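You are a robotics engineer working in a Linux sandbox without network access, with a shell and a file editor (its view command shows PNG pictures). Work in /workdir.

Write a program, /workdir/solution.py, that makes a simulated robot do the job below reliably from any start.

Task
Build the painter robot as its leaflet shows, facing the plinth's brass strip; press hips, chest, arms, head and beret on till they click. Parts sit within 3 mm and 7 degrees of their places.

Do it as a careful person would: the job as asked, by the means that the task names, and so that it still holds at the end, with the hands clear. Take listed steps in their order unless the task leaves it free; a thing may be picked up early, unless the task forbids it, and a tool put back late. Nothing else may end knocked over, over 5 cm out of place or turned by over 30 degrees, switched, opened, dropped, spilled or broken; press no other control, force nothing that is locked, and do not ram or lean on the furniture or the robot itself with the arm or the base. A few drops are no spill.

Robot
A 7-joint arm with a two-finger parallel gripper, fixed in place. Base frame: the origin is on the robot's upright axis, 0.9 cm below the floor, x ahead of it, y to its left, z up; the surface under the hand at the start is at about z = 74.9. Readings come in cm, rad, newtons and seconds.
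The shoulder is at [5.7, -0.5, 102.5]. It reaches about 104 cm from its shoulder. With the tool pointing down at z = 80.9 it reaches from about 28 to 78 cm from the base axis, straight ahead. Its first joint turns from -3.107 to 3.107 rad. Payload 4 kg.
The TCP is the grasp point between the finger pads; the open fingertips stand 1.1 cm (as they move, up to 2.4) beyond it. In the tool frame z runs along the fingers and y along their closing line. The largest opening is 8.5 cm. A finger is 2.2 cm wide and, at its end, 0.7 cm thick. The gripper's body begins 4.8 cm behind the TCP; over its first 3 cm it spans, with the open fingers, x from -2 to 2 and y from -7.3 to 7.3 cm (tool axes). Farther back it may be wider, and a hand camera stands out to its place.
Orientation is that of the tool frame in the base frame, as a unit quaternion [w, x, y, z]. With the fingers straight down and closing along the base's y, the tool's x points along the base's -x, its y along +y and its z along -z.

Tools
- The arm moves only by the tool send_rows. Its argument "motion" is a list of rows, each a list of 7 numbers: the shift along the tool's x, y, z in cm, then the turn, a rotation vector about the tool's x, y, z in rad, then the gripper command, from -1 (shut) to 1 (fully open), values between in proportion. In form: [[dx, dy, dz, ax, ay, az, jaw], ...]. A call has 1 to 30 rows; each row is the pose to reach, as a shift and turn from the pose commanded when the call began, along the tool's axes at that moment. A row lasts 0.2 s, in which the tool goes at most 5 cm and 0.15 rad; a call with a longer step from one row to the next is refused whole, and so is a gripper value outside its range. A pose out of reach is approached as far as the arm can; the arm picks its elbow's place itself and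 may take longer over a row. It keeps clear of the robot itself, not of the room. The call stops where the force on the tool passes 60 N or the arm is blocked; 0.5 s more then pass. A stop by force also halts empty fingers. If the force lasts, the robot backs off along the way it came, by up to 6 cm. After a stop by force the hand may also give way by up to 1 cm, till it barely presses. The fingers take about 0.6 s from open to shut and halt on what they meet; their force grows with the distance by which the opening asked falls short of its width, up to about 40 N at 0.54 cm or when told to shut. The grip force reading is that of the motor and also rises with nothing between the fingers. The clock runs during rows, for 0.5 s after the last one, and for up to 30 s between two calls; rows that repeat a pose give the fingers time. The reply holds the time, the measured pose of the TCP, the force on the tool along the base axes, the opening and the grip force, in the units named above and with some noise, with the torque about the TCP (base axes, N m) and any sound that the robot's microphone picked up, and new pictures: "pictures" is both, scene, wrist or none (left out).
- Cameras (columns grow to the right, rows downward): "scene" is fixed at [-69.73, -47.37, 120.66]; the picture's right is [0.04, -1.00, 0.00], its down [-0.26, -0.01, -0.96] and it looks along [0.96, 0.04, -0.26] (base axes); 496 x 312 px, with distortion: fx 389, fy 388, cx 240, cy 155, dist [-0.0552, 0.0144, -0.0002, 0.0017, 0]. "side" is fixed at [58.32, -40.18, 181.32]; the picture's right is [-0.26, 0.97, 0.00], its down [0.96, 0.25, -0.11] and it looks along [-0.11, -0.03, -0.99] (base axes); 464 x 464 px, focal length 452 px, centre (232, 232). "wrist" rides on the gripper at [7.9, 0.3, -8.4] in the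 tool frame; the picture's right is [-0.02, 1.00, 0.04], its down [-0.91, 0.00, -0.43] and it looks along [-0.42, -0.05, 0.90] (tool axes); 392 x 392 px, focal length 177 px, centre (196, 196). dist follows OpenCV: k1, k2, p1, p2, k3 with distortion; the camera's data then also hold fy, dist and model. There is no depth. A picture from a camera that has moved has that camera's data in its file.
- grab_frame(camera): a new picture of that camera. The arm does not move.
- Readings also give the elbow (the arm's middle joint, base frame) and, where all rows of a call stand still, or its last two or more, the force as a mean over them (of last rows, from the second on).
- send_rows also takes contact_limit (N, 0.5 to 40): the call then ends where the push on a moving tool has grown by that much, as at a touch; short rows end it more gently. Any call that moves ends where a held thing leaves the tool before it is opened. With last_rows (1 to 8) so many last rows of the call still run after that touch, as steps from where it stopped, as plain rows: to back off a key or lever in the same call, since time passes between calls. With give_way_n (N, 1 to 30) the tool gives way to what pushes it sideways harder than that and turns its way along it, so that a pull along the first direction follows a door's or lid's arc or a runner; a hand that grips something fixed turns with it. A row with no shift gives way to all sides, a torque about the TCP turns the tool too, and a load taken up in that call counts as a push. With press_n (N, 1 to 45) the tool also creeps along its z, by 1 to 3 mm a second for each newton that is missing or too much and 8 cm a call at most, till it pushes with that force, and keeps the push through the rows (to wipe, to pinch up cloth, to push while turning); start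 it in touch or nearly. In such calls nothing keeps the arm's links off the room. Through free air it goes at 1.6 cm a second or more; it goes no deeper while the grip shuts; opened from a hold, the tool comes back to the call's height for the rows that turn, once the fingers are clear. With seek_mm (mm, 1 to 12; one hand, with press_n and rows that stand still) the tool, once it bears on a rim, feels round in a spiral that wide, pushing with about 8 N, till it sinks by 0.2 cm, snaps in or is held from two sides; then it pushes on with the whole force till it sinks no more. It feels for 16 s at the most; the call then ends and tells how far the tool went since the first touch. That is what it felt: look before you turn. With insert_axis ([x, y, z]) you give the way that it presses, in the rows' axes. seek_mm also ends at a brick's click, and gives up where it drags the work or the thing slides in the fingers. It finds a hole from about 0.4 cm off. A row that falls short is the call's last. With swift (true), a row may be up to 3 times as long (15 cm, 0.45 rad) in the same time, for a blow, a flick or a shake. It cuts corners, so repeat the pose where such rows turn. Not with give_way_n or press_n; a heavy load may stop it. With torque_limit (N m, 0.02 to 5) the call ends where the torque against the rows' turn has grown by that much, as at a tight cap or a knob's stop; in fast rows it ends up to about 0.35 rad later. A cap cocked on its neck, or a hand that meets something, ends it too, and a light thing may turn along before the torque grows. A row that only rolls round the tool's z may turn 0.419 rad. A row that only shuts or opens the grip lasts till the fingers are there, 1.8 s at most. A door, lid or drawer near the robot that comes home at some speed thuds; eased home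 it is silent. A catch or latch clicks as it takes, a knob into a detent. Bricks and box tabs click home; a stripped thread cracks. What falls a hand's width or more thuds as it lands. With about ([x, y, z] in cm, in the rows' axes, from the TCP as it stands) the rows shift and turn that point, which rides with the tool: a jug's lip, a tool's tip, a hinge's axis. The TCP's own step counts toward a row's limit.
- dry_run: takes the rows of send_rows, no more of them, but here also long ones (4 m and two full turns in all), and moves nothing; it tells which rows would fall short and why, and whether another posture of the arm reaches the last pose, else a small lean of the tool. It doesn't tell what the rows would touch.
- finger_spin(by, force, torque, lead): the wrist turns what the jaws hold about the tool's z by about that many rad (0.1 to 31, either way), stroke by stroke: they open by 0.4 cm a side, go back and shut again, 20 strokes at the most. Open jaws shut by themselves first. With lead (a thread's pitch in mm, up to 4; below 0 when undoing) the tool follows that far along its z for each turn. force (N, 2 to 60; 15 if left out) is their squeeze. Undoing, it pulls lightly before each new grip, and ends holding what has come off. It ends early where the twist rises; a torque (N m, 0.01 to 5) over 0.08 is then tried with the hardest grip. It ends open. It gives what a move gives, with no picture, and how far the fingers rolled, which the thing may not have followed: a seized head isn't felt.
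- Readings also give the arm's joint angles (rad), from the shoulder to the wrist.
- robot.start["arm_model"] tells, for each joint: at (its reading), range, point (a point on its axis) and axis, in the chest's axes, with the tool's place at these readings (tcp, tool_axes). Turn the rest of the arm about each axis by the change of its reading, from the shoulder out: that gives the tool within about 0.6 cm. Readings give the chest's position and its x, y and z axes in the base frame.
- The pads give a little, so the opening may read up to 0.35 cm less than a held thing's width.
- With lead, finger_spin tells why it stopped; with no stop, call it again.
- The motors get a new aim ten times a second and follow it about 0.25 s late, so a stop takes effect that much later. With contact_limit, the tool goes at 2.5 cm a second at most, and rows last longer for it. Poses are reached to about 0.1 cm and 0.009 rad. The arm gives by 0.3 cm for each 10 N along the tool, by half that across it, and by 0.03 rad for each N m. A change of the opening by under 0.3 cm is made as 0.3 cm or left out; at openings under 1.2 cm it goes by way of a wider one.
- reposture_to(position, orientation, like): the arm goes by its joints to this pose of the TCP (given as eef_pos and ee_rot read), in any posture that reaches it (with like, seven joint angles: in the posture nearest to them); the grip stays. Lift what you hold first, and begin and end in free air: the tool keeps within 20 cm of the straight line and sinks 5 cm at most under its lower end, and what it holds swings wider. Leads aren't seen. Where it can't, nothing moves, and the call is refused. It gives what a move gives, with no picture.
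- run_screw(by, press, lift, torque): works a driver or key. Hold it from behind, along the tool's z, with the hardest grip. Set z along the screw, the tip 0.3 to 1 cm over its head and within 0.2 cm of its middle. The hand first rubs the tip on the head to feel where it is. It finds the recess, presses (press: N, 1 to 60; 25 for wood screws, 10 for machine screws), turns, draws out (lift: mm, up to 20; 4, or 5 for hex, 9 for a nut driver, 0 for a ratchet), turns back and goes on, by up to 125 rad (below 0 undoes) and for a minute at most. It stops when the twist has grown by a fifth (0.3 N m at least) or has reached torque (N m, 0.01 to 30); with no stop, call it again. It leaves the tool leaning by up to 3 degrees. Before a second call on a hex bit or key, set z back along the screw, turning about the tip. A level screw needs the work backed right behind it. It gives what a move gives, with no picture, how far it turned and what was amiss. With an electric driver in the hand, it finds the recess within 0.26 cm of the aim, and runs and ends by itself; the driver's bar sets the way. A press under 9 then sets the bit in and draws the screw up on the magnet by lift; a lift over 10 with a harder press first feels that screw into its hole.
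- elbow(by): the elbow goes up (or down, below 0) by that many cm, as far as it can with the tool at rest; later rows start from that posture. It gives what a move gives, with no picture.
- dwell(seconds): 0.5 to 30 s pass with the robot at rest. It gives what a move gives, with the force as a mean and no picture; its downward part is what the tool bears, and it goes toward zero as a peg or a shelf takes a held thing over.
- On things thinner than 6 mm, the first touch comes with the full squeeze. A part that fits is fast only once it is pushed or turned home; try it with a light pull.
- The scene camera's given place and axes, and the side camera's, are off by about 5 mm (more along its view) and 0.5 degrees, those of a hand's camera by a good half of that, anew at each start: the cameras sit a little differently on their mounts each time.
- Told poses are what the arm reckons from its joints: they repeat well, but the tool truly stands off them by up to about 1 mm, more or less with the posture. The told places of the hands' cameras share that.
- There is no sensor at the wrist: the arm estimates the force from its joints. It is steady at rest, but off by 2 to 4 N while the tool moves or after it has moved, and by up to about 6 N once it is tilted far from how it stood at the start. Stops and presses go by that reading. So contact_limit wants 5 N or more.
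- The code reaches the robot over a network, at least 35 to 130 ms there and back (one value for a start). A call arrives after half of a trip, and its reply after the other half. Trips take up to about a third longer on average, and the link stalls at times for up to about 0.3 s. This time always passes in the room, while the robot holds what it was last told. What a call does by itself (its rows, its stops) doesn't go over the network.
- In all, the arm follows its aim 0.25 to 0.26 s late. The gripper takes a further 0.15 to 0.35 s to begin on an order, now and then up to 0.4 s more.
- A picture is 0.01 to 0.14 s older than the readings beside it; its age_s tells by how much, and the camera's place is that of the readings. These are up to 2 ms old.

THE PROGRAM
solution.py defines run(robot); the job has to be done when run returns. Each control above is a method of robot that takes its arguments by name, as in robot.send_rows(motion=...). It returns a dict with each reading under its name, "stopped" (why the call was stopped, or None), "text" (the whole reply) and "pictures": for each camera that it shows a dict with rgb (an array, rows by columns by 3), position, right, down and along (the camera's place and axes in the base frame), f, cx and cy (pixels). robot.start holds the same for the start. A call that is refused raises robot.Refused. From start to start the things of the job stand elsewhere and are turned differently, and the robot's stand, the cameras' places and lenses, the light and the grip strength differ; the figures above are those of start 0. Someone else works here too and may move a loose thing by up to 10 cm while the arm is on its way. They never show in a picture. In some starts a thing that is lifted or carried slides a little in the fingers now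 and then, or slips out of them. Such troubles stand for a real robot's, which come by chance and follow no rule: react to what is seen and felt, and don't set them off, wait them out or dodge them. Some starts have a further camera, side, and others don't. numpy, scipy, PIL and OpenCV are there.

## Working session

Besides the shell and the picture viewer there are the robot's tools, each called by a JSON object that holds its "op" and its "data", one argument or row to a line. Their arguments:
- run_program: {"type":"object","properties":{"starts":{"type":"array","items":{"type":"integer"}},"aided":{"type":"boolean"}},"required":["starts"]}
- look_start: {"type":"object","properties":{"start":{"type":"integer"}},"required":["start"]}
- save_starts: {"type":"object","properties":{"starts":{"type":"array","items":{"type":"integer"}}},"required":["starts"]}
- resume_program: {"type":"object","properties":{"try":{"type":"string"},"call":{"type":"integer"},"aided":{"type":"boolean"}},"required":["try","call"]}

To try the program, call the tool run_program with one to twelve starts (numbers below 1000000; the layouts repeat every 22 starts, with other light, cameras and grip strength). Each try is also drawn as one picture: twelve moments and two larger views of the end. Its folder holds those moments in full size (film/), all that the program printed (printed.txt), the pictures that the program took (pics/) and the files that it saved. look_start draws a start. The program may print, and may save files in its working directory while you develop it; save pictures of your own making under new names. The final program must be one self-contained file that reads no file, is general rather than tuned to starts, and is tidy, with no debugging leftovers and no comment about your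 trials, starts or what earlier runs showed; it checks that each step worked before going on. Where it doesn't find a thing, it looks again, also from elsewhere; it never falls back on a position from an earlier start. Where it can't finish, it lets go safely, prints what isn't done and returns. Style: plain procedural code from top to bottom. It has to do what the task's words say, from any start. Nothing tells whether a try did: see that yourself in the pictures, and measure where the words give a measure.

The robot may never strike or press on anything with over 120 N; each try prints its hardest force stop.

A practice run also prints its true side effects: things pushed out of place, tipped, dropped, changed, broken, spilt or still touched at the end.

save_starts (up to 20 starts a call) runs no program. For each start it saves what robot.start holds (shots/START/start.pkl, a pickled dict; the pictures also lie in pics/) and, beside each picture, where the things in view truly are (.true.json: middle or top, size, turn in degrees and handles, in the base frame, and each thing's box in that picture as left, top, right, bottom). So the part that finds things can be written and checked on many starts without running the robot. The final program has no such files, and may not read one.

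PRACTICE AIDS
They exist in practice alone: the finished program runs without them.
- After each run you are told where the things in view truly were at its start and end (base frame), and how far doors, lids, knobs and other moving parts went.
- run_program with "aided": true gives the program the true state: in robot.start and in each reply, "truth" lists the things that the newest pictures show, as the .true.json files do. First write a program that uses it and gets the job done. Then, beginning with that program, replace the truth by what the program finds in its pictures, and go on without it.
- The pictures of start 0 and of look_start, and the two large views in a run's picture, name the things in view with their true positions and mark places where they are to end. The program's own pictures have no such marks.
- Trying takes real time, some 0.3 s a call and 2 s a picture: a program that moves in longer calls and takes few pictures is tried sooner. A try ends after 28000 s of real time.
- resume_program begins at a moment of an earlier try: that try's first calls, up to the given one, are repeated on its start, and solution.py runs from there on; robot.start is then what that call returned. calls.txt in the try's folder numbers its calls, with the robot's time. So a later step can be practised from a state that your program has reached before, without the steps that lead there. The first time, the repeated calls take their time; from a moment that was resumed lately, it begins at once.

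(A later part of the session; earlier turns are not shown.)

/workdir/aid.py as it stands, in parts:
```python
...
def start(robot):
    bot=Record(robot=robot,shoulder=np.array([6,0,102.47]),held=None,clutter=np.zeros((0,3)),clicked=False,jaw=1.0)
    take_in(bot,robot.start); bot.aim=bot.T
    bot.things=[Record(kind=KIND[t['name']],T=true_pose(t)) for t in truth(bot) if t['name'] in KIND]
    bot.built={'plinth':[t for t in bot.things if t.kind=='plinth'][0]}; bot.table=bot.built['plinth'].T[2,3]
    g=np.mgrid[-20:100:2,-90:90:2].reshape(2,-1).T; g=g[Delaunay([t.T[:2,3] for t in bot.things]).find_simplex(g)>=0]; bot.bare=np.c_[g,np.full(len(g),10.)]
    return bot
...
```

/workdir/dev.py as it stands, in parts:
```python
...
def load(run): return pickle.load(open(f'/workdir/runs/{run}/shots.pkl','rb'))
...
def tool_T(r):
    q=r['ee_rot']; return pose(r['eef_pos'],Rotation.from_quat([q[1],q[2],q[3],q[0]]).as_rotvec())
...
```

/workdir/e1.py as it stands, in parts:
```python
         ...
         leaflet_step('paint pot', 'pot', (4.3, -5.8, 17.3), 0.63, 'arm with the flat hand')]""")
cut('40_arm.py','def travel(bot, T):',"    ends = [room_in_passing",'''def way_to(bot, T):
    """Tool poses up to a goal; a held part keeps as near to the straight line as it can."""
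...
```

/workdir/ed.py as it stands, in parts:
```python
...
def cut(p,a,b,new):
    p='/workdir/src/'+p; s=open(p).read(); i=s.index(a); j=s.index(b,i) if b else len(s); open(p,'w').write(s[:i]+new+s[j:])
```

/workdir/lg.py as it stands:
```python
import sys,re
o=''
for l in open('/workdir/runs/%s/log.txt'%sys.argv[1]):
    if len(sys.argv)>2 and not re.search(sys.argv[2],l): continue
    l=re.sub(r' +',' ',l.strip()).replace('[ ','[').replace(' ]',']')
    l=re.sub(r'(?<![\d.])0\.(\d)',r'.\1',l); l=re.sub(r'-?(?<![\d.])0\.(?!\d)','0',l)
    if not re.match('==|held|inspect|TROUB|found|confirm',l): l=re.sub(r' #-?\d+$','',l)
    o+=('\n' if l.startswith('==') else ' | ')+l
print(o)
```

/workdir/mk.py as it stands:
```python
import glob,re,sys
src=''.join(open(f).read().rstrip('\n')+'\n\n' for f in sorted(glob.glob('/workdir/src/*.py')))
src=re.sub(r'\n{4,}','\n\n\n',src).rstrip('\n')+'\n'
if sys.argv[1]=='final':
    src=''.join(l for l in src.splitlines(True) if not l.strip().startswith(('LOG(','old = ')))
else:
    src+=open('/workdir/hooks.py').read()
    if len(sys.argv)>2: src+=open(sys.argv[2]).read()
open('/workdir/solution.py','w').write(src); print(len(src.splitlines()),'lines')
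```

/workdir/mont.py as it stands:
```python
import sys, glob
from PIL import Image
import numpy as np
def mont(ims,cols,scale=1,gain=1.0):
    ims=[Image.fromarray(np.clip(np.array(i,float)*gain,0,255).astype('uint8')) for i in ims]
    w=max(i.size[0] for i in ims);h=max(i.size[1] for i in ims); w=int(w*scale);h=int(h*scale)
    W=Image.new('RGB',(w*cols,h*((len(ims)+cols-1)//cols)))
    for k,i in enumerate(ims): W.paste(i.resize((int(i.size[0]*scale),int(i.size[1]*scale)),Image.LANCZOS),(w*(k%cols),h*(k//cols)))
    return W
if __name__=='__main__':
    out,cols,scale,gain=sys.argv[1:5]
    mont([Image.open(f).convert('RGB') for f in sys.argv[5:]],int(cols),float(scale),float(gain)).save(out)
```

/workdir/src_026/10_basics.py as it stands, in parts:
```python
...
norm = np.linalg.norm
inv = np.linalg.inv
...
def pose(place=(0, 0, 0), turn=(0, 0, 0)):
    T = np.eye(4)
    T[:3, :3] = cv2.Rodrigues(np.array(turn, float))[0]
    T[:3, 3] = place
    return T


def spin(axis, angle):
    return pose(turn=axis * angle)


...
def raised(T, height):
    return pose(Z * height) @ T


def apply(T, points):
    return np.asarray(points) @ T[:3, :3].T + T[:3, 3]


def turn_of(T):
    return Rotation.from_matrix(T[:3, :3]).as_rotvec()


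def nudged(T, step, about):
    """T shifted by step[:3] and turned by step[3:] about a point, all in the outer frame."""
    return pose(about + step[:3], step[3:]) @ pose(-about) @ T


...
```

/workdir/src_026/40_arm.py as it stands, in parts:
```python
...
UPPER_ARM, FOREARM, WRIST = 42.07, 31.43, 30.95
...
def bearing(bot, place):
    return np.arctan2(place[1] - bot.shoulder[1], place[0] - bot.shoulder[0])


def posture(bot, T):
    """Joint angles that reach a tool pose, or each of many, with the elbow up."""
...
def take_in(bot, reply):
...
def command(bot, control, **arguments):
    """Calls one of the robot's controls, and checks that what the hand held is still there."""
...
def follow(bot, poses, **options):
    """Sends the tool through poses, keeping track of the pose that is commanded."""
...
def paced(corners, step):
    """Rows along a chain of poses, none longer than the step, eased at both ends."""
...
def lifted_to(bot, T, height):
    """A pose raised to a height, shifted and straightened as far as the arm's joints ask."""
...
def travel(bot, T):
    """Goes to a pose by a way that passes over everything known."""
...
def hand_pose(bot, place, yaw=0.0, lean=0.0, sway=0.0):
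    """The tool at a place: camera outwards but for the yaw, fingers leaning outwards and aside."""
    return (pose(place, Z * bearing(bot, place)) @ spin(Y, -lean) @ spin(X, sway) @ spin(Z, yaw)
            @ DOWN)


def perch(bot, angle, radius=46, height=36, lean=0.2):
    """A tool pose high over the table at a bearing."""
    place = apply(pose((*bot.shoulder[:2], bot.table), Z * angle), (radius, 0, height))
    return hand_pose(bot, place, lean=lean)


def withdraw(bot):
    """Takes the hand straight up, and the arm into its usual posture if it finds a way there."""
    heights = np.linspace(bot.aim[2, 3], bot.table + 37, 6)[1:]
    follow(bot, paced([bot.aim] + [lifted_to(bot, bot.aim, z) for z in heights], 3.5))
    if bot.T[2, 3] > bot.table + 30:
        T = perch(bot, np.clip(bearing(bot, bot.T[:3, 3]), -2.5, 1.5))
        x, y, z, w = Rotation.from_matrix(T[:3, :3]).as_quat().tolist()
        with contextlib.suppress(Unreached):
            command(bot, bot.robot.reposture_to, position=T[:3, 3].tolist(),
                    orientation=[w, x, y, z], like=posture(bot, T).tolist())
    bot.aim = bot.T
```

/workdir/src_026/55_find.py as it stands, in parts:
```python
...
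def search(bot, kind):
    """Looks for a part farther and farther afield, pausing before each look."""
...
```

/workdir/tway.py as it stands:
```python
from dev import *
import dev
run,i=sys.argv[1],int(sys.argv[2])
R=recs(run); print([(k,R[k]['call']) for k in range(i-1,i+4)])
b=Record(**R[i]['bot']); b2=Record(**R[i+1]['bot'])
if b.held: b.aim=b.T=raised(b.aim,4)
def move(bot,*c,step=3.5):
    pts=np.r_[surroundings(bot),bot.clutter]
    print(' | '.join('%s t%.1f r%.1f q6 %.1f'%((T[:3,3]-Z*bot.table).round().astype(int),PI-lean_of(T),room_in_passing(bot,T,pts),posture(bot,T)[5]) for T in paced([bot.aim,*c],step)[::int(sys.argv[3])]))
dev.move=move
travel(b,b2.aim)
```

```bash
cd /workdir; python lg.py 026_start107 | tail -4 | cut -c1-3500; cat tx.py
```

```text
== hips 629.2 #113 | look far [54. -39. 73.] | off [8.98 -.49 -7.08] [-.094 .03 .661] [-1.073 1.337 -2.103 1.529 -1.724 -2.047 3.061] | off [8.99 -.6 -7.09] [-.094 .03 .663] [-1.075 1.335 -2.101 1.532 -1.728 -2.047 3.056] | off [8.99 -.57 -6.99] [-.094 .03 .654] [-1.075 1.337 -2.101 1.534 -1.726 -2.046 3.065] | TROUBLE the arm did not reach a pose [49. -22.9 25.1] #113
== hips 645.9 #116 | look far [54. -39. 73.] | off [9.03 -.39 -7.3] [-.09 .032 .665] [-1.073 1.332 -2.103 1.52 -1.728 -2.047 3.063] | off [8.97 -.48 -7.28] [-.093 .028 .667] [-1.073 1.33 -2.1 1.525 -1.73 -2.047 3.06] | off [9.02 -.46 -7.17] [-.094 .02 .659] [-1.07 1.328 -2.094 1.525 -1.726 -2.047 3.067] | TROUBLE the arm did not reach a pose [49.1 -22.9 25.3] #116
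== hips 662.4 #119 | look far [54. -39. 73.] | off [9.08 -.41 -7.3] [-.096 .031 .665] [-1.072 1.332 -2.105 1.525 -1.724 -2.049 3.06] | off [9.1 -.41 -7.26] [-.096 .031 .665] [-1.072 1.332 -2.101 1.527 -1.724 -2.047 3.058] | off [9.08 -.53 -7.23] [-.096 .031 .665] [-1.073 1.332 -2.103 1.531 -1.726 -2.047 3.054] | TROUBLE the arm did not reach a pose [49.1 -22.8 25.4] #119
== hips 679.1 #122 | look far [54. -39. 73.] | off [8.95 -.4 -7.23] [-.095 .032 .663] [-1.073 1.332 -2.103 1.525 -1.726 -2.047 3.063] | off [8.97 -.5 -7.23] [-.095 .029 .665] [-1.075 1.33 -2.1 1.529 -1.728 -2.046 3.058] | off [9. -.49 -7.15] [-.095 .029 .665] [-1.075 1.332 -2.098 1.531 -1.726 -2.044 3.058] | TROUBLE the arm did not reach a pose [49.1 -22.9 25.3] #122 | end real 550 cpu 55 calls 378 [[.082, .005], [11.531, .671]]
import sys,re
L=open('/workdir/runs/%s/texts.txt'%sys.argv[1]).read().splitlines()
for l in L[int(sys.argv[2]):int(sys.argv[3])+1]:
    print(' '.join(re.sub(r'^(eef_pos|force|finger_gap): ','',p).replace(', ',' ')[:170] for p in l.split(' | ') if not re.match('ee_rot|ft_torque|gripper_force|joint angles|elbow|joints allow|chest',p)))
```

```bash
cd /workdir && python lg.py 026_start107 | grep -n "== hips" | head -3 | cut -c1-2500; cat > tj.py <<'EOF'
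import sys,re
L=open('/workdir/runs/%s/texts.txt'%sys.argv[1]).read().splitlines()
for l in L[int(sys.argv[2]):int(sys.argv[3])+1]:
    print(' '.join(re.sub(r'^(eef_pos|joint angles): ','',p).replace(', ',' ')[:200] for p in l.split(' | ') if not re.match('ee_rot|ft_torque|gripper_force|force|finger_gap|elbow|joints allow|chest|pic|mean',p)))
EOF
grep -n "left the tool" runs/026_start107/texts.txt | cut -c1-30
```

```text
9:== hips 464.5 #84 | round [48. -58. 75.] [] [] | found hips q.87 .96 1.57 1.82 #87 | plan False 7.0 13.3 tilts .7 .87 | confirm [.07 .04 0] .95 .86 #88 | gripped 7.0 [-.03 .01 -.03] bias [-.05 0 .04] [0 .024 0] | TROUBLE the hips slipped from the fingers [54.1 -39.2 14.8] #89
10:== hips 513.5 #92 | look far [54. -39. 73.] | off [9.08 -.42 -7.28] [-.091 .034 .659] [-1.073 1.332 -2.103 1.525 -1.728 -2.046 3.067] | off [9.08 -.42 -7.26] [-.095 .029 .661] [-1.072 1.33 -2.1 1.525 -1.728 -2.046 3.063] | off [8.98 -.54 -7.16] [-.095 .029 .661] [-1.077 1.332 -2.1 1.531 -1.73 -2.044 3.061] | TROUBLE the arm did not reach a pose [49. -22.9 25.3] #92
11:== hips 530.0 #95 | look far [54. -39. 73.] | off [9.03 -.4 -7.33] [-.088 .033 .663] [-1.072 1.332 -2.103 1.518 -1.73 -2.049 3.067] | off [8.94 -.51 -7.25] [-.091 .03 .665] [-1.073 1.33 -2.101 1.522 -1.73 -2.049 3.063] | off [8.96 -.5 -7.15] [-.09 .028 .665] [-1.073 1.332 -2.1 1.524 -1.73 -2.047 3.061] | TROUBLE the arm did not reach a pose [49.1 -22.9 25.3] #95
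177:176 time: 349.6 | eef_pos:
256:255 time: 500.0 | eef_pos:
```

```bash
cd /workdir && python tj.py 026_start107 253 277 | cut -c1-420; python tway.py 026_start107 92 2 2>&1 | head -1
```

```text
253 time: 494.6 [47.94 -57.53 75.93] [-1.405 1.101 -0.618 1.55 -1.304 -0.159 -1.159]
254 time: 496.8 [47.93 -57.55 79.88] [-1.429 1.035 -0.663 1.553 -1.667 -0.19 -0.812]
255 time: 500.0 [54.14 -39.19 87.86] [-1.33 1.272 -1.426 1.098 -2.227 -1.354 0.714] stopped in row 12: the held thing left the tool; the commanded pose is now the measured one
256 time: 501.9 [54.11 -39.18 90.83] [-1.321 1.234 -1.443 1.061 -2.255 -1.403 0.717]
257 time: 503.5 [54.11 -39.19 90.84] [-1.321 1.234 -1.443 1.059 -2.255 -1.403 0.717]
258 time: 507.5 [34.98 -35.7 106.14] [-1.677 0.955 -1.906 1.559 -2.04 -1.73 2.21]
259 time: 508.3 [35.02 -35.71 106.12] [-1.676 0.955 -1.904 1.557 -2.042 -1.73 2.21]
260 time: 510.1 [44.24 -25.47 106.08] [-1.379 0.927 -1.868 1.552 -2.068 -1.705 2.225]
261 time: 510.9 [44.23 -25.51 106.07] [-1.382 0.929 -1.869 1.552 -2.068 -1.705 2.225]
262 time: 512.7 [50.09 -13.06 106.15] [-1.089 0.915 -1.852 1.548 -2.086 -1.686 2.241]
263 time: 513.5 [50.1 -13.06 106.14] [-1.089 0.915 -1.854 1.548 -2.086 -1.686 2.241]
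264 time: 516.7 [49.19 -22.85 98.53] [-1.073 1.332 -2.103 1.525 -1.728 -2.046 3.067] out of reach approached as far as the arm can: row 7 (row 7: joint 6 7 at its end (1 is at the shoulder); short by 0.3 cm and 0.017 rad)
265 time: 517.5 [49.19 -22.85 98.51] [-1.072 1.33 -2.1 1.525 -1.728 -2.046 3.063] out of reach approached as far as the arm can: row 1 (row 1: joint 6 7 at its end (1 is at the shoulder); short by 0.7 cm and 0.035 rad)
266 time: 518.2 [49.04 -22.89 98.41] [-1.077 1.332 -2.1 1.531 -1.73 -2.044 3.061] out of reach approached as far as the arm can: row 1 (row 1: joint 6 7 at its end (1 is at the shoulder); short by 0.6 cm and 0.035 rad)
267 time: 519.8 [48.95 -22.66 100.1] [-1.07 1.299 -2.108 1.503 -1.752 -2.056 3.058] out of reach approached as far as the arm can: row 5 (row 5: joint 6 7 at its end (1 is at the shoulder); short by 0.5 cm and 0.0 rad)
268 time: 520.8 [48.91 -22.56 100.89] [-1.072 1.283 -2.114 1.497 -1.759 -2.058 3.056] out of reach approached as far as the arm can: row 2 (row 2: joint 6 7 at its end (1 is at the shoulder); short by 2.3 cm and 0.0 rad)
269 time: 524.0 [34.99 -35.64 106.22] [-1.686 0.915 -1.861 1.553 -2.079 -1.691 2.236]
270 time: 524.8 [35.04 -35.64 106.18] [-1.684 0.916 -1.859 1.553 -2.077 -1.691 2.238]
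271 time: 526.6 [44.3 -25.48 106.13] [-1.395 0.887 -1.819 1.548 -2.108 -1.658 2.258]
272 time: 527.4 [44.28 -25.51 106.12] [-1.396 0.887 -1.82 1.548 -2.11 -1.656 2.258]
273 time: 529.2 [50.11 -13.0 106.09] [-1.105 0.871 -1.799 1.55 -2.129 -1.632 2.274]
274 time: 530.0 [50.1 -13.05 106.1] [-1.108 0.871 -1.801 1.55 -2.129 -1.632 2.274]
275 time: 533.2 [49.18 -22.91 98.58] [-1.072 1.332 -2.103 1.518 -1.73 -2.049 3.067] out of reach approached as far as the arm can: row 7 (row 7: joint 6 7 at its end (1 is at the shoulder); short by 0.3 cm and 0.017 rad)
276 time: 533.9 [49.05 -22.94 98.5] [-1.073 1.33 -2.101 1.522 -1.73 -2.049 3.063] out of reach approached as far as the arm can: row 1 (row 1: joint 6 7 at its end (1 is at the shoulder); short by 0.6 cm and 0.035 rad)
277 time: 534.7 [49.06 -22.93 98.4] [-1.073 1.332 -2.1 1.524 -1.73 -2.047 3.061] out of reach approached as far as the arm can: row 1 (row 1: joint 6 7 at its end (1 is at the shoulder); short by 0.6 cm and 0.035 rad)
[(91, 262), (92, 264), (93, 271), (94, 273), (95, 275)]
```

```bash
cd /workdir && cat > flips.py <<'EOF'
import glob,re,sys,numpy as np
for f in sorted(sum([glob.glob('runs/%s_start*/texts.txt'%r) for r in sys.argv[1:]],[])):
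    L=open(f).read().splitlines()
    q=np.array([eval(re.search(r'joint angles: ([^|]*)',l).group(1)) for l in L])
    neg=np.flatnonzero(q[:,5]<0)
    print(f[5:17].replace('_start',' '),'q6 min %.2f'%q[:,5].min(),'n<0',len(neg),neg[:1],neg[-1:],'|q3|max %.2f'%abs(q[:,2]).max(),'n|q3|>1',(abs(q[:,2])>1).sum(),'|q5| %.2f'%abs(q[:,4]).max(),'|q7| %.2f'%abs(q[:,6]).max(),'q2min %.2f'%q[:,1].min(),'unreach',sum('out of reach' in l for l in L))
EOF
python flips.py 020 025 026; python tj.py 026_start107 245 254 | cut -c1-200
```

```text
020 45/ q6 min 0.37 n<0 0 [] [] |q3|max 1.10 n|q3|>1 16 |q5| 1.89 |q7| 2.50 q2min -0.23 unreach 0
020 50/ q6 min 0.51 n<0 0 [] [] |q3|max 1.00 n|q3|>1 0 |q5| 1.21 |q7| 2.49 q2min -0.23 unreach 0
020 51/ q6 min -0.02 n<0 2 [48] [49] |q3|max 1.21 n|q3|>1 36 |q5| 1.78 |q7| 2.58 q2min -0.26 unreach 0
020 54/ q6 min 0.10 n<0 0 [] [] |q3|max 0.96 n|q3|>1 0 |q5| 1.80 |q7| 2.69 q2min -0.22 unreach 0
020 55/ q6 min 0.27 n<0 0 [] [] |q3|max 1.09 n|q3|>1 24 |q5| 1.77 |q7| 2.70 q2min -0.26 unreach 0
020 56/ q6 min -0.16 n<0 2 [43] [44] |q3|max 1.19 n|q3|>1 54 |q5| 1.91 |q7| 2.64 q2min -0.26 unreach 0
020 58/ q6 min 0.35 n<0 0 [] [] |q3|max 1.56 n|q3|>1 205 |q5| 1.89 |q7| 2.55 q2min -0.36 unreach 0
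020 60/ q6 min 0.04 n<0 0 [] [] |q3|max 1.44 n|q3|>1 39 |q5| 1.79 |q7| 2.54 q2min -0.23 unreach 0
020 63/ q6 min -0.07 n<0 4 [39] [46] |q3|max 1.12 n|q3|>1 9 |q5| 1.85 |q7| 2.70 q2min -0.21 unreach 0
020 65/ q6 min -0.12 n<0 7 [303] [309] |q3|max 1.56 n|q3|>1 157 |q5| 1.92 |q7| 2.43 q2min -0.36 unreach 0
025 47/ q6 min -0.16 n<0 2 [53] [54] |q3|max 1.53 n|q3|>1 217 |q5| 1.89 |q7| 2.67 q2min 0.20 unreach 0
025 49/ q6 min 0.36 n<0 0 [] [] |q3|max 0.91 n|q3|>1 0 |q5| 1.75 |q7| 2.57 q2min 0.20 unreach 0
025 53/ q6 min -0.14 n<0 2 [53] [54] |q3|max 1.23 n|q3|>1 10 |q5| 1.85 |q7| 2.63 q2min 0.20 unreach 0
025 59/ q6 min -0.41 n<0 5 [54] [274] |q3|max 1.56 n|q3|>1 11 |q5| 1.81 |q7| 2.68 q2min 0.18 unreach 0
025 62/ q6 min 0.33 n<0 0 [] [] |q3|max 0.90 n|q3|>1 0 |q5| 0.86 |q7| 2.54 q2min 0.18 unreach 0
025 66/ q6 min 0.34 n<0 0 [] [] |q3|max 1.25 n|q3|>1 13 |q5| 1.86 |q7| 2.76 q2min 0.20 unreach 0
025 73/ q6 min 0.43 n<0 0 [] [] |q3|max 0.95 n|q3|>1 0 |q5| 1.10 |q7| 2.28 q2min 0.20 unreach 0
025 82/ q6 min 0.05 n<0 0 [] [] |q3|max 1.16 n|q3|>1 7 |q5| 1.78 |q7| 2.55 q2min 0.20 unreach 0
025 85/ q6 min 0.03 n<0 0 [] [] |q3|max 0.99 n|q3|>1 0 |q5| 1.79 |q7| 2.46 q2min 0.20 unreach 0
025 87/ q6 min -0.06 n<0 5 [319] [323] |q3|max 1.00 n|q3|>1 2 |q5| 1.83 |q7| 2.30 q2min 0.20 unreach 0
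026 100 q6 min 0.51 n<0 0 [] [] |q3|max 0.93 n|q3|>1 0 |q5| 1.71 |q7| 2.72 q2min 0.20 unreach 0
026 101 q6 min 0.57 n<0 0 [] [] |q3|max 1.29 n|q3|>1 47 |q5| 1.70 |q7| 2.53 q2min 0.20 unreach 0
026 102 q6 min 0.29 n<0 0 [] [] |q3|max 0.89 n|q3|>1 0 |q5| 1.20 |q7| 2.46 q2min 0.20 unreach 0
026 104 q6 min 0.20 n<0 0 [] [] |q3|max 0.95 n|q3|>1 0 |q5| 1.88 |q7| 2.65 q2min 0.20 unreach 0
026 107 q6 min -2.06 n<0 129 [47] [377] |q3|max 2.12 n|q3|>1 125 |q5| 2.25 |q7| 3.07 q2min 0.20 unreach 53
026 108 q6 min 0.37 n<0 0 [] [] |q3|max 1.55 n|q3|>1 266 |q5| 1.82 |q7| 2.60 q2min 0.20 unreach 0
026 89/ q6 min 0.30 n<0 0 [] [] |q3|max 1.06 n|q3|>1 10 |q5| 1.90 |q7| 2.67 q2min 0.20 unreach 0
026 94/ q6 min 0.55 n<0 0 [] [] |q3|max 0.78 n|q3|>1 0 |q5| 1.12 |q7| 2.21 q2min 0.20 unreach 0
026 98/ q6 min 0.39 n<0 0 [] [] |q3|max 0.96 n|q3|>1 0 |q5| 1.61 |q7| 2.68 q2min 0.20 unreach 0
026 99/ q6 min -0.21 n<0 2 [39] [40] |q3|max 1.18 n|q3|>1 2 |q5| 1.79 |q7| 2.86 q2min 0.20 unreach 0
245 time: 475.9 [37.8 -58.71 83.98] [-1.199 1.08 -0.38 0.787 0.346 1.318 1.787]
246 time: 478.2 [37.81 -58.71 83.99] [-1.199 1.08 -0.38 0.787 0.346 1.318 1.787]
247 time: 484.8 [52.73 -56.7 84.3] [-1.155 0.913 -0.169 1.415 -0.97 0.391 -0.841]
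248 time: 487.4 [47.83 -57.61 80.52] [-1.148 0.908 -0.15 1.562 -1.325 0.176 -1.419]
249 time: 488.2 [47.89 -57.54 80.52] [-1.148 0.906 -0.154 1.564 -1.33 0.173 -1.412]
250 time: 489.3 [47.9 -57.5 79.86] [-1.173 0.923 -0.194 1.564 -1.354 0.145 -1.365]
251 time: 492.1 [47.99 -57.53 75.95] [-1.405 1.101 -0.618 1.548 -1.306 -0.157 -1.157]
252 time: 493.8 [47.94 -57.53 75.93] [-1.405 1.101 -0.618 1.55 -1.304 -0.159 -1.159]
253 time: 494.6 [47.94 -57.53 75.93] [-1.405 1.101 -0.618 1.55 -1.304 -0.159 -1.159]
254 time: 496.8 [47.93 -57.55 79.88] [-1.429 1.035 -0.663 1.553 -1.667 -0.19 -0.812]
```

```bash
cd /workdir && cat > e2.py <<'EOF'
from ed import *
cut('40_arm.py','def withdraw(bot):',None,'''def withdraw(bot):
    """Takes the hand up, by the shoulder alone if need be, and the arm into its usual posture."""
    heights = np.linspace(bot.aim[2, 3], bot.table + 37, 6)[1:]
    follow(bot, paced([bot.aim] + [lifted_to(bot, bot.aim, z) for z in heights], 3.5))
    bot.aim = bot.T
    if bot.T[2, 3] < bot.table + 33:
        axis = spin(Z, bot.joints[0])[:3, 1]
        swing = [nudged(bot.T, np.r_[0, 0, 0, -angle * axis], bot.shoulder)
                 for angle in np.arange(0, 0.9, 0.05)]
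        follow(bot, paced([T for T in swing if T[2, 3] < bot.table + 38], 3.5))
    if bot.T[2, 3] > bot.table + 30:
        T = perch(bot, np.clip(bearing(bot, bot.T[:3, 3]), -2.5, 1.5))
        x, y, z, w = Rotation.from_matrix(T[:3, :3]).as_quat().tolist()
        with contextlib.suppress(Unreached):
            command(bot, bot.robot.reposture_to, position=T[:3, 3].tolist(),
                    orientation=[w, x, y, z], like=posture(bot, T).tolist())
    bot.aim = bot.T
''')
EOF
python e2.py; cat > x1.py <<'EOF'
def run(robot):
    bot = Record(robot=robot, shoulder=np.add(robot.start['chest position'], (6, 0, 0)),
                 table=73.0, eye=np.eye(4), white=np.full(3, 160), things=[], built={},
                 last_seen={}, failed_grips=[], clutter=np.zeros((0, 3)), held=None, jaw=1.0,
                 clicked=False, unclicked=[])
    take_in(bot, robot.start); bot.aim=bot.T
    print([j['range'] for j in robot.start['arm_model']['joints']] if 'arm_model' in robot.start else robot.start.keys())
    withdraw(bot); print(bot.joints,bot.T[:3,3])
    for yaw in (2.6,0):
        travel(bot,hand_pose(bot,np.array([45,-20,100.]),yaw)); print(bot.joints)
    for by in (30,30):
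        a=bot.T
        command(bot,robot.elbow,by=by); print(bot.joints,(inv(a)@bot.T)[:3,3].round(2),bot.text[:12],bot.text[-200:])
    travel(bot,hand_pose(bot,np.array([45,-20,100.]),2.6)); print(bot.joints)
    a=bot.T
    command(bot,robot.elbow,by=30); print(bot.joints,(inv(a)@bot.T)[:3,3].round(2),bot.text[:12],bot.text[-200:])
    travel(bot,hand_pose(bot,np.array([45,-20,100.]),0)); print(bot.joints)
EOF
python mk.py dev x1.py
```

```text
2121 lines
```

{"op": "resume_program", "data": {
  "try": "026_start107",
  "call": 266
}}

```text
start 107: the program crashed; ended at 518 s after 0 calls; force stops 0; side effects: none; picture: runs/027_start107/film.png
truly, at the start (base frame, cm): maquette plinth middle [62.3, -37.3, 78.2], turned -138.0 degrees; robot boot middle [51.4, -43.4, 74.2], turned 108.0 degrees; robot leg middle [32.4, -37.6, 75.3], turned -82.0 degrees; robot boot middle [56.9, -16.9, 74.2], turned 158.0 degrees; robot leg middle [41.7, -28.2, 75.3], turned -172.0 degrees; ribbed waist ring middle [39.8, -56.7, 73.8], turned -126.0 degrees; robot collar middle [82.7, -30.5, 73.5], turned 112.0 degrees; tiny paint pot middle [53.7, -32.5, 74.2], turned 26.0 degrees; tiny paintbrush middle [78.2, -15.4, 77.2], turned 33.0 degrees; robot hip block middle [47.5, -57.2, 74.8], turned -126.0 degrees; robot chest middle [69.8, -25.9, 75.1], turned 65.0 degrees; robot arm with a fist middle [39.8, -35.2, 74.0], turned -80.0 degrees; robot arm with a flat hand middle [35.3, -45.0, 74.0], turned -137.0 degrees; robot head middle [76.7, -34.1, 75.4], turned 129.0 degrees; robot beret middle [52.3, -22.7, 74.1], turned 156.0 degrees
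truly, at the end (base frame, cm): maquette plinth middle [62.3, -37.3, 78.2], turned -138.0 degrees; robot boot middle [63.2, -35.5, 76.4], turned -138.0 degrees; robot leg middle [61.1, -38.7, 79.9], turned 150.0 degrees; robot boot middle [60.4, -38.0, 76.4], turned -138.0 degrees; robot leg middle [63.9, -36.2, 79.9], turned -95.0 degrees; ribbed waist ring middle [39.8, -56.7, 73.8], turned -126.0 degrees; robot collar middle [82.7, -30.5, 73.5], turned 112.0 degrees; tiny paint pot middle [53.7, -32.5, 74.2], turned 26.0 degrees; tiny paintbrush middle [78.2, -15.4, 77.2], turned 33.0 degrees; robot hip block middle [48.6, -42.6, 74.8], turned -63.0 degrees; robot chest middle [69.8, -25.9, 75.1], turned 65.0 degrees; robot arm with a fist middle [39.9, -35.0, 74.0], turned -82.0 degrees; robot arm with a flat hand middle [35.3, -45.0, 74.0], turned -137.0 degrees; robot head middle [76.7, -34.1, 75.4], turned 129.0 degrees; robot beret middle [52.3, -22.7, 74.1], turned 156.0 degrees; brush stand middle [78.2, -15.4, 74.0], turned 33.0 degrees
Traceback (most recent call last):
  File "solution.py", line 2111, in run
    print([j['range'] for j in robot.start['arm_model']['joints']] if 'arm_model' in robot.start else robot.start.keys())
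                               ~~~~~~~~~~~~~~~~~~~~~~~~^^^^^^^^^^
KeyError: 'joints'
```

```bash
cd /workdir && sed -i "/arm_model/d" x1.py && python mk.py dev x1.py; python -c "
import pickle;s=pickle.load(open('shots/0/start.pkl','rb'));print(str(s['arm_model'])[:1200])"
```

```text
2120 lines
{'at': [-0.48415, 0.46338, 0.33336, 1.29852, -0.14888, 1.40429, -2.33246], 'range': [[-3.05433, 3.05433], [-2.19911, 2.19911], [-3.05433, 3.05433], [0.03491, 2.53073], [-3.05433, 3.05433], [-2.04204, 2.04204], [-3.05433, 3.05433]], 'point': [[6.0, 0.0, -12.84], [5.75, -0.48, 0.0], [13.78, -5.42, 18.82], [22.55, -9.35, 37.54], [37.17, -23.78, 33.98], [44.39, -31.33, 32.22], [44.4, -31.31, 15.48]], 'axis': [[0.0, 0.0, 1.0], [0.4654, 0.8851, 0.0], [-0.3957, 0.2081, -0.8945], [0.6989, 0.7001, -0.1463], [-0.6803, 0.7138, 0.1663], [0.7239, 0.6899, -0.0001], [0.0005, -0.0004, 1.0]], 'slides': [False, False, False, False, False, False, False], 'tcp': [44.39, -31.3, 1.27], 'tool_axes': [[-1.0, 0.0003, 0.0005], [0.0003, 1.0, 0.0004], [-0.0005, 0.0004, -1.0]]}
```

{"op": "resume_program", "data": {
  "try": "026_start107",
  "call": 266
}}

```text
start 107: the program ran to its end; ended at 556 s after 10 calls; force stops 0; side effects: none; picture: runs/028_start107/film.png
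truly, at the start (base frame, cm): maquette plinth middle [62.3, -37.3, 78.2], turned -138.0 degrees; robot boot middle [51.4, -43.4, 74.2], turned 108.0 degrees; robot leg middle [32.4, -37.6, 75.3], turned -82.0 degrees; robot boot middle [56.9, -16.9, 74.2], turned 158.0 degrees; robot leg middle [41.7, -28.2, 75.3], turned -172.0 degrees; ribbed waist ring middle [39.8, -56.7, 73.8], turned -126.0 degrees; robot collar middle [82.7, -30.5, 73.5], turned 112.0 degrees; tiny paint pot middle [53.7, -32.5, 74.2], turned 26.0 degrees; tiny paintbrush middle [78.2, -15.4, 77.2], turned 33.0 degrees; robot hip block middle [47.5, -57.2, 74.8], turned -126.0 degrees; robot chest middle [69.8, -25.9, 75.1], turned 65.0 degrees; robot arm with a fist middle [39.8, -35.2, 74.0], turned -80.0 degrees; robot arm with a flat hand middle [35.3, -45.0, 74.0], turned -137.0 degrees; robot head middle [76.7, -34.1, 75.4], turned 129.0 degrees; robot beret middle [52.3, -22.7, 74.1], turned 156.0 degrees
truly, at the end (base frame, cm): maquette plinth middle [62.3, -37.3, 78.2], turned -138.0 degrees; robot boot middle [63.2, -35.5, 76.4], turned -138.0 degrees; robot leg middle [61.1, -38.7, 79.9], turned 150.0 degrees; robot boot middle [60.4, -38.0, 76.4], turned -138.0 degrees; robot leg middle [63.9, -36.2, 79.9], turned -95.0 degrees; ribbed waist ring middle [39.8, -56.7, 73.8], turned -126.0 degrees; robot collar middle [82.7, -30.5, 73.5], turned 112.0 degrees; tiny paint pot middle [53.7, -32.5, 74.2], turned 26.0 degrees; tiny paintbrush middle [78.2, -15.4, 77.2], turned 33.0 degrees; robot hip block middle [48.6, -42.6, 74.8], turned -63.0 degrees; robot chest middle [69.8, -25.9, 75.1], turned 65.0 degrees; robot arm with a fist middle [39.9, -35.0, 74.0], turned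 -82.0 degrees; robot arm with a flat hand middle [35.3, -45.0, 74.0], turned -137.0 degrees; robot head middle [76.7, -34.1, 75.4], turned 129.0 degrees; robot beret middle [52.3, -22.7, 74.1], turned 156.0 degrees; brush stand middle [78.2, -15.4, 74.0], turned 33.0 degrees
[-0.506  0.206 -0.024  1.504  0.     1.227  0.005] [ 46.77 -21.27 109.02]
[-0.792  0.396 -0.456  1.562  0.18   1.236  2.435]
[-0.412  0.349  0.091  1.581 -0.033  1.215  0.038]
[-0.412  0.349  0.091  1.581 -0.033  1.215  0.04 ] [ 0.01  0.02 -0.  ] time: 543.6
 3, 1.215, 0.04]
elbow: [18.99, -6.3, 142.0]
out of reach, approached as far as the arm can: row 1
chest position: [-0.03, -0.01, 102.48]
chest axes: [[1.0, 0.0, 0.0], [0.0, 1.0, 0.0], [0.0, 0.0, 1.0]]
[-0.412  0.349  0.091  1.581 -0.033  1.215  0.04 ] [ 0.  0. -0.] time: 544.5
 3, 1.215, 0.04]
elbow: [18.99, -6.3, 142.0]
out of reach, approached as far as the arm can: row 1
chest position: [-0.03, -0.01, 102.48]
chest axes: [[1.0, 0.0, 0.0], [0.0, 1.0, 0.0], [0.0, 0.0, 1.0]]
[-0.777  0.384 -0.431  1.571  0.171  1.223  2.443]
[-0.777  0.386 -0.431  1.571  0.171  1.223  2.442] [0.01 0.01 0.01] time: 550.4
 1.223, 2.442]
elbow: [16.69, -11.3, 141.61]
out of reach, approached as far as the arm can: row 1
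chest position: [-0.03, -0.01, 102.48]
chest axes: [[1.0, 0.0, 0.0], [0.0, 1.0, 0.0], [0.0, 0.0, 1.0]]
[-0.398  0.349  0.112  1.58  -0.04   1.216  0.042]
```

```bash
cd /workdir && cat > elb.py <<'EOF'
from dev import *
import re,glob
bot=Record(shoulder=np.array([6,0,102.47]))
for f in sorted(sum([glob.glob('runs/%s_start*/texts.txt'%r) for r in sys.argv[1:]],[])):
    L=open(f).read().splitlines(); g=lambda l,k:eval(re.search(k+r': ([^|]*)',l).group(1))
    D=[]
    for l in L:
        T=tool_T(dict(ee_rot=g(l,'ee_rot'),eef_pos=g(l,'eef_pos'))); q=posture(bot,T)
        e=apply(pose(bot.shoulder,Z*q[0])@spin(Y,q[1]),Z*UPPER_ARM); r=np.array(g(l,'elbow'))
        D.append((norm(e-r),e[2]-r[2],r[2],g(l,'joint angles')[5]))
    D=np.array(D); k=D[:,0].argmax()
    print(f[5:17],D[k],k,(D[:,0]>15).sum(),'minz',D[:,2].min(),'q6max',D[:,3].max())
EOF
python elb.py 025 026
```

```text
025_start47/ [ 34.26  18.87 120.8    1.35] 171 282 minz 104.38 q6max 1.899
025_start49/ [ 17.52   6.2  126.81   1.11] 175 3 minz 113.7 q6max 1.88
025_start53/ [ 26.6   11.65 124.69  -0.14] 53 10 minz 109.99 q6max 1.765
025_start59/ [ 35.97  20.09 119.12  -0.41] 56 20 minz 114.01 q6max 1.695
025_start62/ [ 14.68   5.11 119.81   0.98] 190 0 minz 113.81 q6max 1.829
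025_start66/ [ 26.62  14.6  111.69   1.16] 287 34 minz 108.49 q6max 1.819
025_start73/ [ 18.19   7.56 116.7    1.26] 235 10 minz 113.2 q6max 1.84
025_start82/ [ 22.88  11.72 112.48   1.2 ] 387 16 minz 105.69 q6max 1.798
025_start85/ [ 21.83   8.46 125.52   0.03] 45 2 minz 108.5 q6max 1.925
025_start87/ [ 20.65   9.65 112.51   1.1 ] 234 24 minz 111.7 q6max 1.768
026_start100 [ 18.92   7.88 118.61   1.13] 355 9 minz 115.49 q6max 1.733
026_start101 [ 25.64  14.04 108.2    0.59] 227 89 minz 108.2 q6max 1.906
026_start102 [ 19.03   7.38 114.5    0.55] 202 7 minz 111.9 q6max 1.864
026_start104 [ 17.03   5.88 124.99   0.68] 71 12 minz 108.01 q6max 1.787
026_start107 [ 40.47  28.3  112.79  -2.05] 343 126 minz 111.77 q6max 1.674
026_start108 [ 36.21  20.68 117.99   1.43] 505 343 minz 116.1 q6max 2.026
026_start89/ [ 22.03   9.98 116.41   1.12] 328 23 minz 113.2 q6max 1.794
026_start94/ [ 13.46   3.19 133.09   0.8 ] 291 0 minz 107.89 q6max 1.857
026_start98/ [ 18.8    8.27 112.2    1.17] 313 11 minz 111.4 q6max 1.841
026_start99/ [ 26.76  12.39 122.91  -0.21] 40 9 minz 112.51 q6max 1.754
```

```bash
cd /workdir && python tj.py 026_start108 503 507; cat > x1.py <<'EOF'
def run(robot):
    bot = Record(robot=robot, shoulder=np.add(robot.start['chest position'], (6, 0, 0)),
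                 table=73.0, eye=np.eye(4), white=np.full(3, 160), things=[], built={},
                 last_seen={}, failed_grips=[], clutter=np.zeros((0, 3)), held=None, jaw=1.0,
                 clicked=False, unclicked=[])
    take_in(bot, robot.start); bot.aim=bot.T
    for by in (30,30):
        a=bot.T
        command(bot,robot.elbow,by=by); print(bot.joints,(inv(a)@bot.T)[:3,3].round(2),turn_of(inv(a)@bot.T).round(3),bot.text[:12],bot.stopped,bot.text[-240:-100])
    follow(bot,[raised(bot.aim,1)]); print((inv(bot.aim)@bot.T)[:3,3].round(2))
EOF
python mk.py dev x1.py
```

```text
503 time: 965.2 [20.24 -31.15 78.84] [-1.812 1.208 -1.459 2.21 1.408 1.429 0.443]
504 time: 966.0 [20.22 -31.14 78.85] [-1.813 1.208 -1.461 2.211 1.408 1.428 0.442]
505 time: 966.8 [20.22 -31.15 78.86] [-1.813 1.208 -1.461 2.211 1.408 1.428 0.442]
506 time: 968.8 [20.24 -31.03 76.34] [-1.794 1.25 -1.4 2.227 1.478 1.403 0.403]
507 time: 970.6 [20.22 -31.07 76.47] [-1.794 1.246 -1.4 2.231 1.484 1.401 0.398]
2114 lines
```

{"op": "resume_program", "data": {
  "try": "026_start108",
  "call": 505
}}

```text
start 108: the program ran to its end; ended at 972 s after 3 calls; force stops 0; side effects: none; picture: runs/029_start108/film.png
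truly, at the start (base frame, cm): maquette plinth middle [55.1, -22.3, 79.0], turned -27.0 degrees; robot boot middle [46.0, -6.3, 74.9], turned -99.0 degrees; robot leg middle [25.4, -24.3, 76.0], turned -120.0 degrees; robot boot middle [55.2, -12.1, 74.9], turned -55.0 degrees; robot leg middle [35.9, -24.1, 76.0], turned 5.0 degrees; ribbed waist ring middle [33.7, -20.1, 74.5], turned 65.0 degrees; robot collar middle [19.5, -31.9, 74.2], turned -162.0 degrees; tiny paint pot middle [40.2, -52.5, 74.9], turned 167.0 degrees; tiny paintbrush middle [59.2, 4.5, 77.5], turned -96.0 degrees; robot hip block middle [49.7, -40.3, 76.3], turned -52.0 degrees; robot chest middle [68.9, -15.6, 75.8], turned 112.0 degrees; robot arm with a fist middle [42.4, -43.5, 74.7], turned -104.0 degrees; robot arm with a flat hand middle [33.1, -31.1, 74.7], turned 132.0 degrees; robot head middle [64.9, -6.5, 76.1], turned -142.0 degrees; robot beret middle [45.2, -13.9, 74.8], turned 45.0 degrees; brush stand middle [59.1, 7.5, 74.7], turned 80.0 degrees
truly, at the end (base frame, cm): maquette plinth middle [52.1, -29.8, 79.0], turned -41.0 degrees; robot boot middle [53.0, -31.5, 77.1], turned -42.0 degrees; robot leg middle [53.6, -30.8, 80.6], turned -115.0 degrees; robot boot middle [50.2, -29.1, 77.1], turned -40.0 degrees; robot leg middle [50.8, -28.3, 80.6], turned 24.0 degrees; ribbed waist ring middle [52.3, -29.6, 86.2], turned 57.0 degrees; robot collar middle [19.5, -31.9, 74.2], turned -162.0 degrees; tiny paint pot middle [40.2, -52.5, 74.9], turned 167.0 degrees; tiny paintbrush middle [59.2, 4.5, 77.5], turned -96.0 degrees; robot hip block middle [52.2, -29.6, 85.6], turned -41.0 degrees; robot chest middle [52.2, -29.6, 90.7], turned -40.0 degrees; robot arm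 with a fist middle [47.2, -28.8, 91.2], turned -40.0 degrees; robot arm with a flat hand middle [53.6, -34.6, 91.2], turned -40.0 degrees; robot head middle [64.9, -6.5, 76.1], turned -142.0 degrees; robot beret middle [45.2, -13.9, 74.8], turned 45.0 degrees; mini lamp middle [22.4, -59.9, 75.9], turned -148.0 degrees
[-1.112  0.543 -0.157  2.236  0.66   0.414  1.164] [ 0.03 -0.07 -0.02] [-0.001 -0.003  0.   ] time: 970.3
  gles: [-1.112, 0.543, -0.157, 2.236, 0.66, 0.414, 1.164]
elbow: [15.1, -19.6, 138.61]
out of reach, approached as far as the arm can: row 1

[-1.112  0.543 -0.157  2.236  0.661  0.414  1.162] [0.   0.   0.02] [ 0. -0. -0.] time: 971.2
  es: [-1.112, 0.543, -0.157, 2.236, 0.661, 0.414, 1.162]
elbow: [15.1, -19.71, 138.51]
out of reach, approached as far as the arm can: row 1

[ 0.09 -0.06 -0.08]
```

```bash
cd /workdir && python lg.py 026_start108 | grep -B1 -A1 TROUB | cut -c1-1500; python lg.py 026_start94 | grep -A1 TROUB | cut -c1-2800
```

```text
 | off [.04 .02 -.21] [-.004 .001 .004] [-.906 .211 .578 1.566 -.148 1.148 .138] | calibrated [-.02 -.12 -.33] [.0013 .0002 .0002] [55.29 -22.64 74.32] plinth q.55 | TROUBLE the plinth is not where it was [49.9 -21.8 15.7] #25 | figure [.04 -8.6] .0 | figure [.69 -.22] -.094 | Q .66 4.1 | figure [-.04 -.38] -.003 | Q .3 4.5 | calibrated [.14 -.08 .19] [-.0014 .0058 .0018] [55.74 -31.82 73.6] plinth q.54 | survey plinth q.54, beret q.87, hips q.86, chest q.77, collar q.72, boot q.72, boot q.72, leg q.72, palm q.69, leg q.66, ring q.62, fist q.61, head q.48, stand q.45, brush q.44, pot q.31 [] | touched [.14 -.09 .14] [-.003 .0056 .0031] 73.78 plinth q.54 [] | hardest 7.8 | plinth plan 4.2 0 0 2.4 2.6 | confirm [-.01 -.02 0] .96 .64 #58 | gripped 4.61 [.04 0 .01] bias [-.01 -.01 .01] [.001 -.001 0] | figure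 [.01 -.02] -.003 | Q .57 4.6
== right boot 330.2 #62 | round [55. -12. 75.] [] [] | found boot q.83 .96 .0 -.02 #65 | plan True 4.9 2.7 tilts .0 .0 | confirm [.02 -.02 0] .96 .75 #66 | gripped 4.88 [-.01 -.02 .01] bias [0 0 .03] [-.002 .026 .002] | figure [.01 .02] .002 | Q .58 1.3 | carrier [0 0 0] plinth q.54 | held [-.03 -.02 -.01] [0 -.003 -.002] .65 boot q.83 #68 | touch False .9 [-.01 0] [-.7 1.5 1.2] | down False 1.52 [-.6 1.9 1.2] | figure [.02 -.06] -.001 | Q .52 2.9 | inspect [0 .02 -.04] [-.005 .015 .018] .98 boot q.79 #70
== left leg 380.7 #61 | round [40. -69. 77.] [] [] | round [30. -70. 77.] [] [] | found leg q.85 .94 .0 .0 #67 | plan True 2.45 2.8 tilts .35 .35 | confirm [.02 .01 0] .94 .76 #68 | gripped 2.44 [.02 -.01 -.02] bias [.01 0 -.04] [-.001 -.013 .001] | heard: thud, thud | TROUBLE the leg slipped from the fingers [29.4 -66. 19.] #69
== left leg 439.5 #72 | look far [29. -66. 74.] | round [29. -66. 75.] [] ['leg'] | look far [27. -51. 74.] | round [27. -51. 75.] [] [] | round [46. -58. 76.] [] [] | found leg q.77 .96 1.54 1.2 #81 | plan False 2.45 11.4 tilts .73 .87 | confirm [-.05 -.05 0] .94 .8 #82 | gripped 2.48 [.01 .04 0] bias [-.12 0 .12] [0 -.029 0] | held [-.04 -.04 .06] [-.001 -.013 0] .41 leg q.77 #84
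--
== head 1051.3 #162 | round [15. -49. 76.] [] [] | found head q.66 .93 1.57 2.0 #165 | plan False 4.8 13.1 tilts .35 .35 | confirm [.04 .03 0] .89 .52 #166 | gap 3.99 | TROUBLE the fingers did not get the head [14.8 -48.9 7.2] #166
== head 1091.3 #169 | round [15. -49. 76.] [] [] | found head q.74 .96 .0 -.02 #172 | plan True 4.0 3.9 tilts .17 .17 | confirm [.01 .01 0] .94 .69 #173 | gripped 3.99 [-.02 -.04 0] bias [.04 -.01 -.06] [.001 .012 .001] | figure [.02 .03] .003 | Q .66 3.6 | carrier [0 .01 0] chest q.70 | held [.05 .02 .02] [-.001 .009 .003] .46 head q.74 #175 | touch True .46 [-.02 .01] [-.3 -.2 3.1] | press 13 [-.01 0 -.34] [-1.2 -.7 7.2] False | down True .39 [-1. -.4 1.8] | heard: snap | press 49 [.01 .02 -.59] [-1.6 .8 19.9] True | figure [-.03 -.06] -.003 | Q .61 7.0 | inspect [-.04 -.01 -.18] [-.003 -.001 -.002] .92 head q.72 #177
--
== paint pot 1261.3 #193 | round [3. -51. 76.] [] [] | found pot q.52 .75 .0 .01 #196 | plan True 2.2 2.3 tilts .0 .0 | confirm [-.04 0 0] .77 .56 #197 | gripped 2.21 [-.03 .01 .07] bias [-.19 .01 .16] [-.003 -.026 0] | figure [.02 .01] -.002 | Q .63 4.2 | carrier [0 -.02 0] palm q.73 | held [.17 .02 -.34] [-.002 -.013 0] .31 pot q.52 #199 | touch True -.4 [.06 -.02] [-.2 -.5 1.] | figure [-.03 -.02] -.001 | Q .57 3.9 | carrier [0 .04 0] palm q.73 | held [.05 0 -.06] [-.003 .004 0] .19 pot q.52 #200 | touch True -.43 [.14 .06] [2. -.3 1.9] | seek .29 [.17 .1] it sank and bears again, or is held from t [.9 -.4 2.2] | figure [-.01 -.02] -.004 | Q .63 3.5 | carrier [0 .01 0] palm q.73 | held [-.08 .01 .05] [-.002 -.014 0] .19 pot q.52 #201 | touch True -.53 [.08 -.06] [.3 -.5 .8] | seek .23 [.21 .04] it sank and bears again, or is held from t [-.9 .2 1.5] | figure [-.02 .02] -.002 | Q .59 3.6 | carrier [.01 .01 0] palm q.73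 | held [-.06 -.04 .09] [-.002 .003 0] .31 pot q.52 #202 | touch True -.54 [.08 -.02] [-.1 -.5 -.2] | seek .26 [.22 .01] it sank and bears again, or is held from t [-.6 -.5 .7] | figure [.01 0] .003 | Q .56 3.6 | carrier [0 -.03 0] palm q.73 | held [-.05 .03 .09] [-.002 -.006 0] .19 pot q.52 #203 | touch True -.56 [.06 -.07] [0 -.1 -1.] | seek .23 [.17 .06] it sank and bears again, or is held from t [.3 .1 .6] | TROUBLE the peg did not take the paint pot [22.2 -56.1 20.1] #203 | held [0 0 .04] [0 .014 0] .13 pot q.52 #204
== paint pot 1359.8 #207 | round [43. -37. 76.] [] [] | found pot q.50 .76 .0 .01 #210 | plan True 2.2 2.2 tilts .0 .0 | confirm [-.03 .03 0] .79 .57 #211 | gripped 2.21 [.02 .02 .01] bias [-.06 0 .05] [-.001 -.01 0] | figure [.03 .02] .002 | Q .63 4.2 | carrier [-.02 -.04 0] palm q.73 | held [.05 .01 -.16] [0 -.028 0] .37 pot q.50 #213 | touch True .45 [.02 0] [-.6 1.3 2.1] | down True .18 [-.9 .6 2.] | figure [.01 .05] .003 | Q .59 7.7 | inspect [-.05 .04 0] [.044 .03 .011] .73 pot q.47 #215 | figure [-.01 -.05] -.006 | Q .6 8.6 | review brush 1.8 .92 | review pot 1.2 .69 | end real 1304 cpu 72 calls 772 [[.065, .004], [.107, .006]]
```

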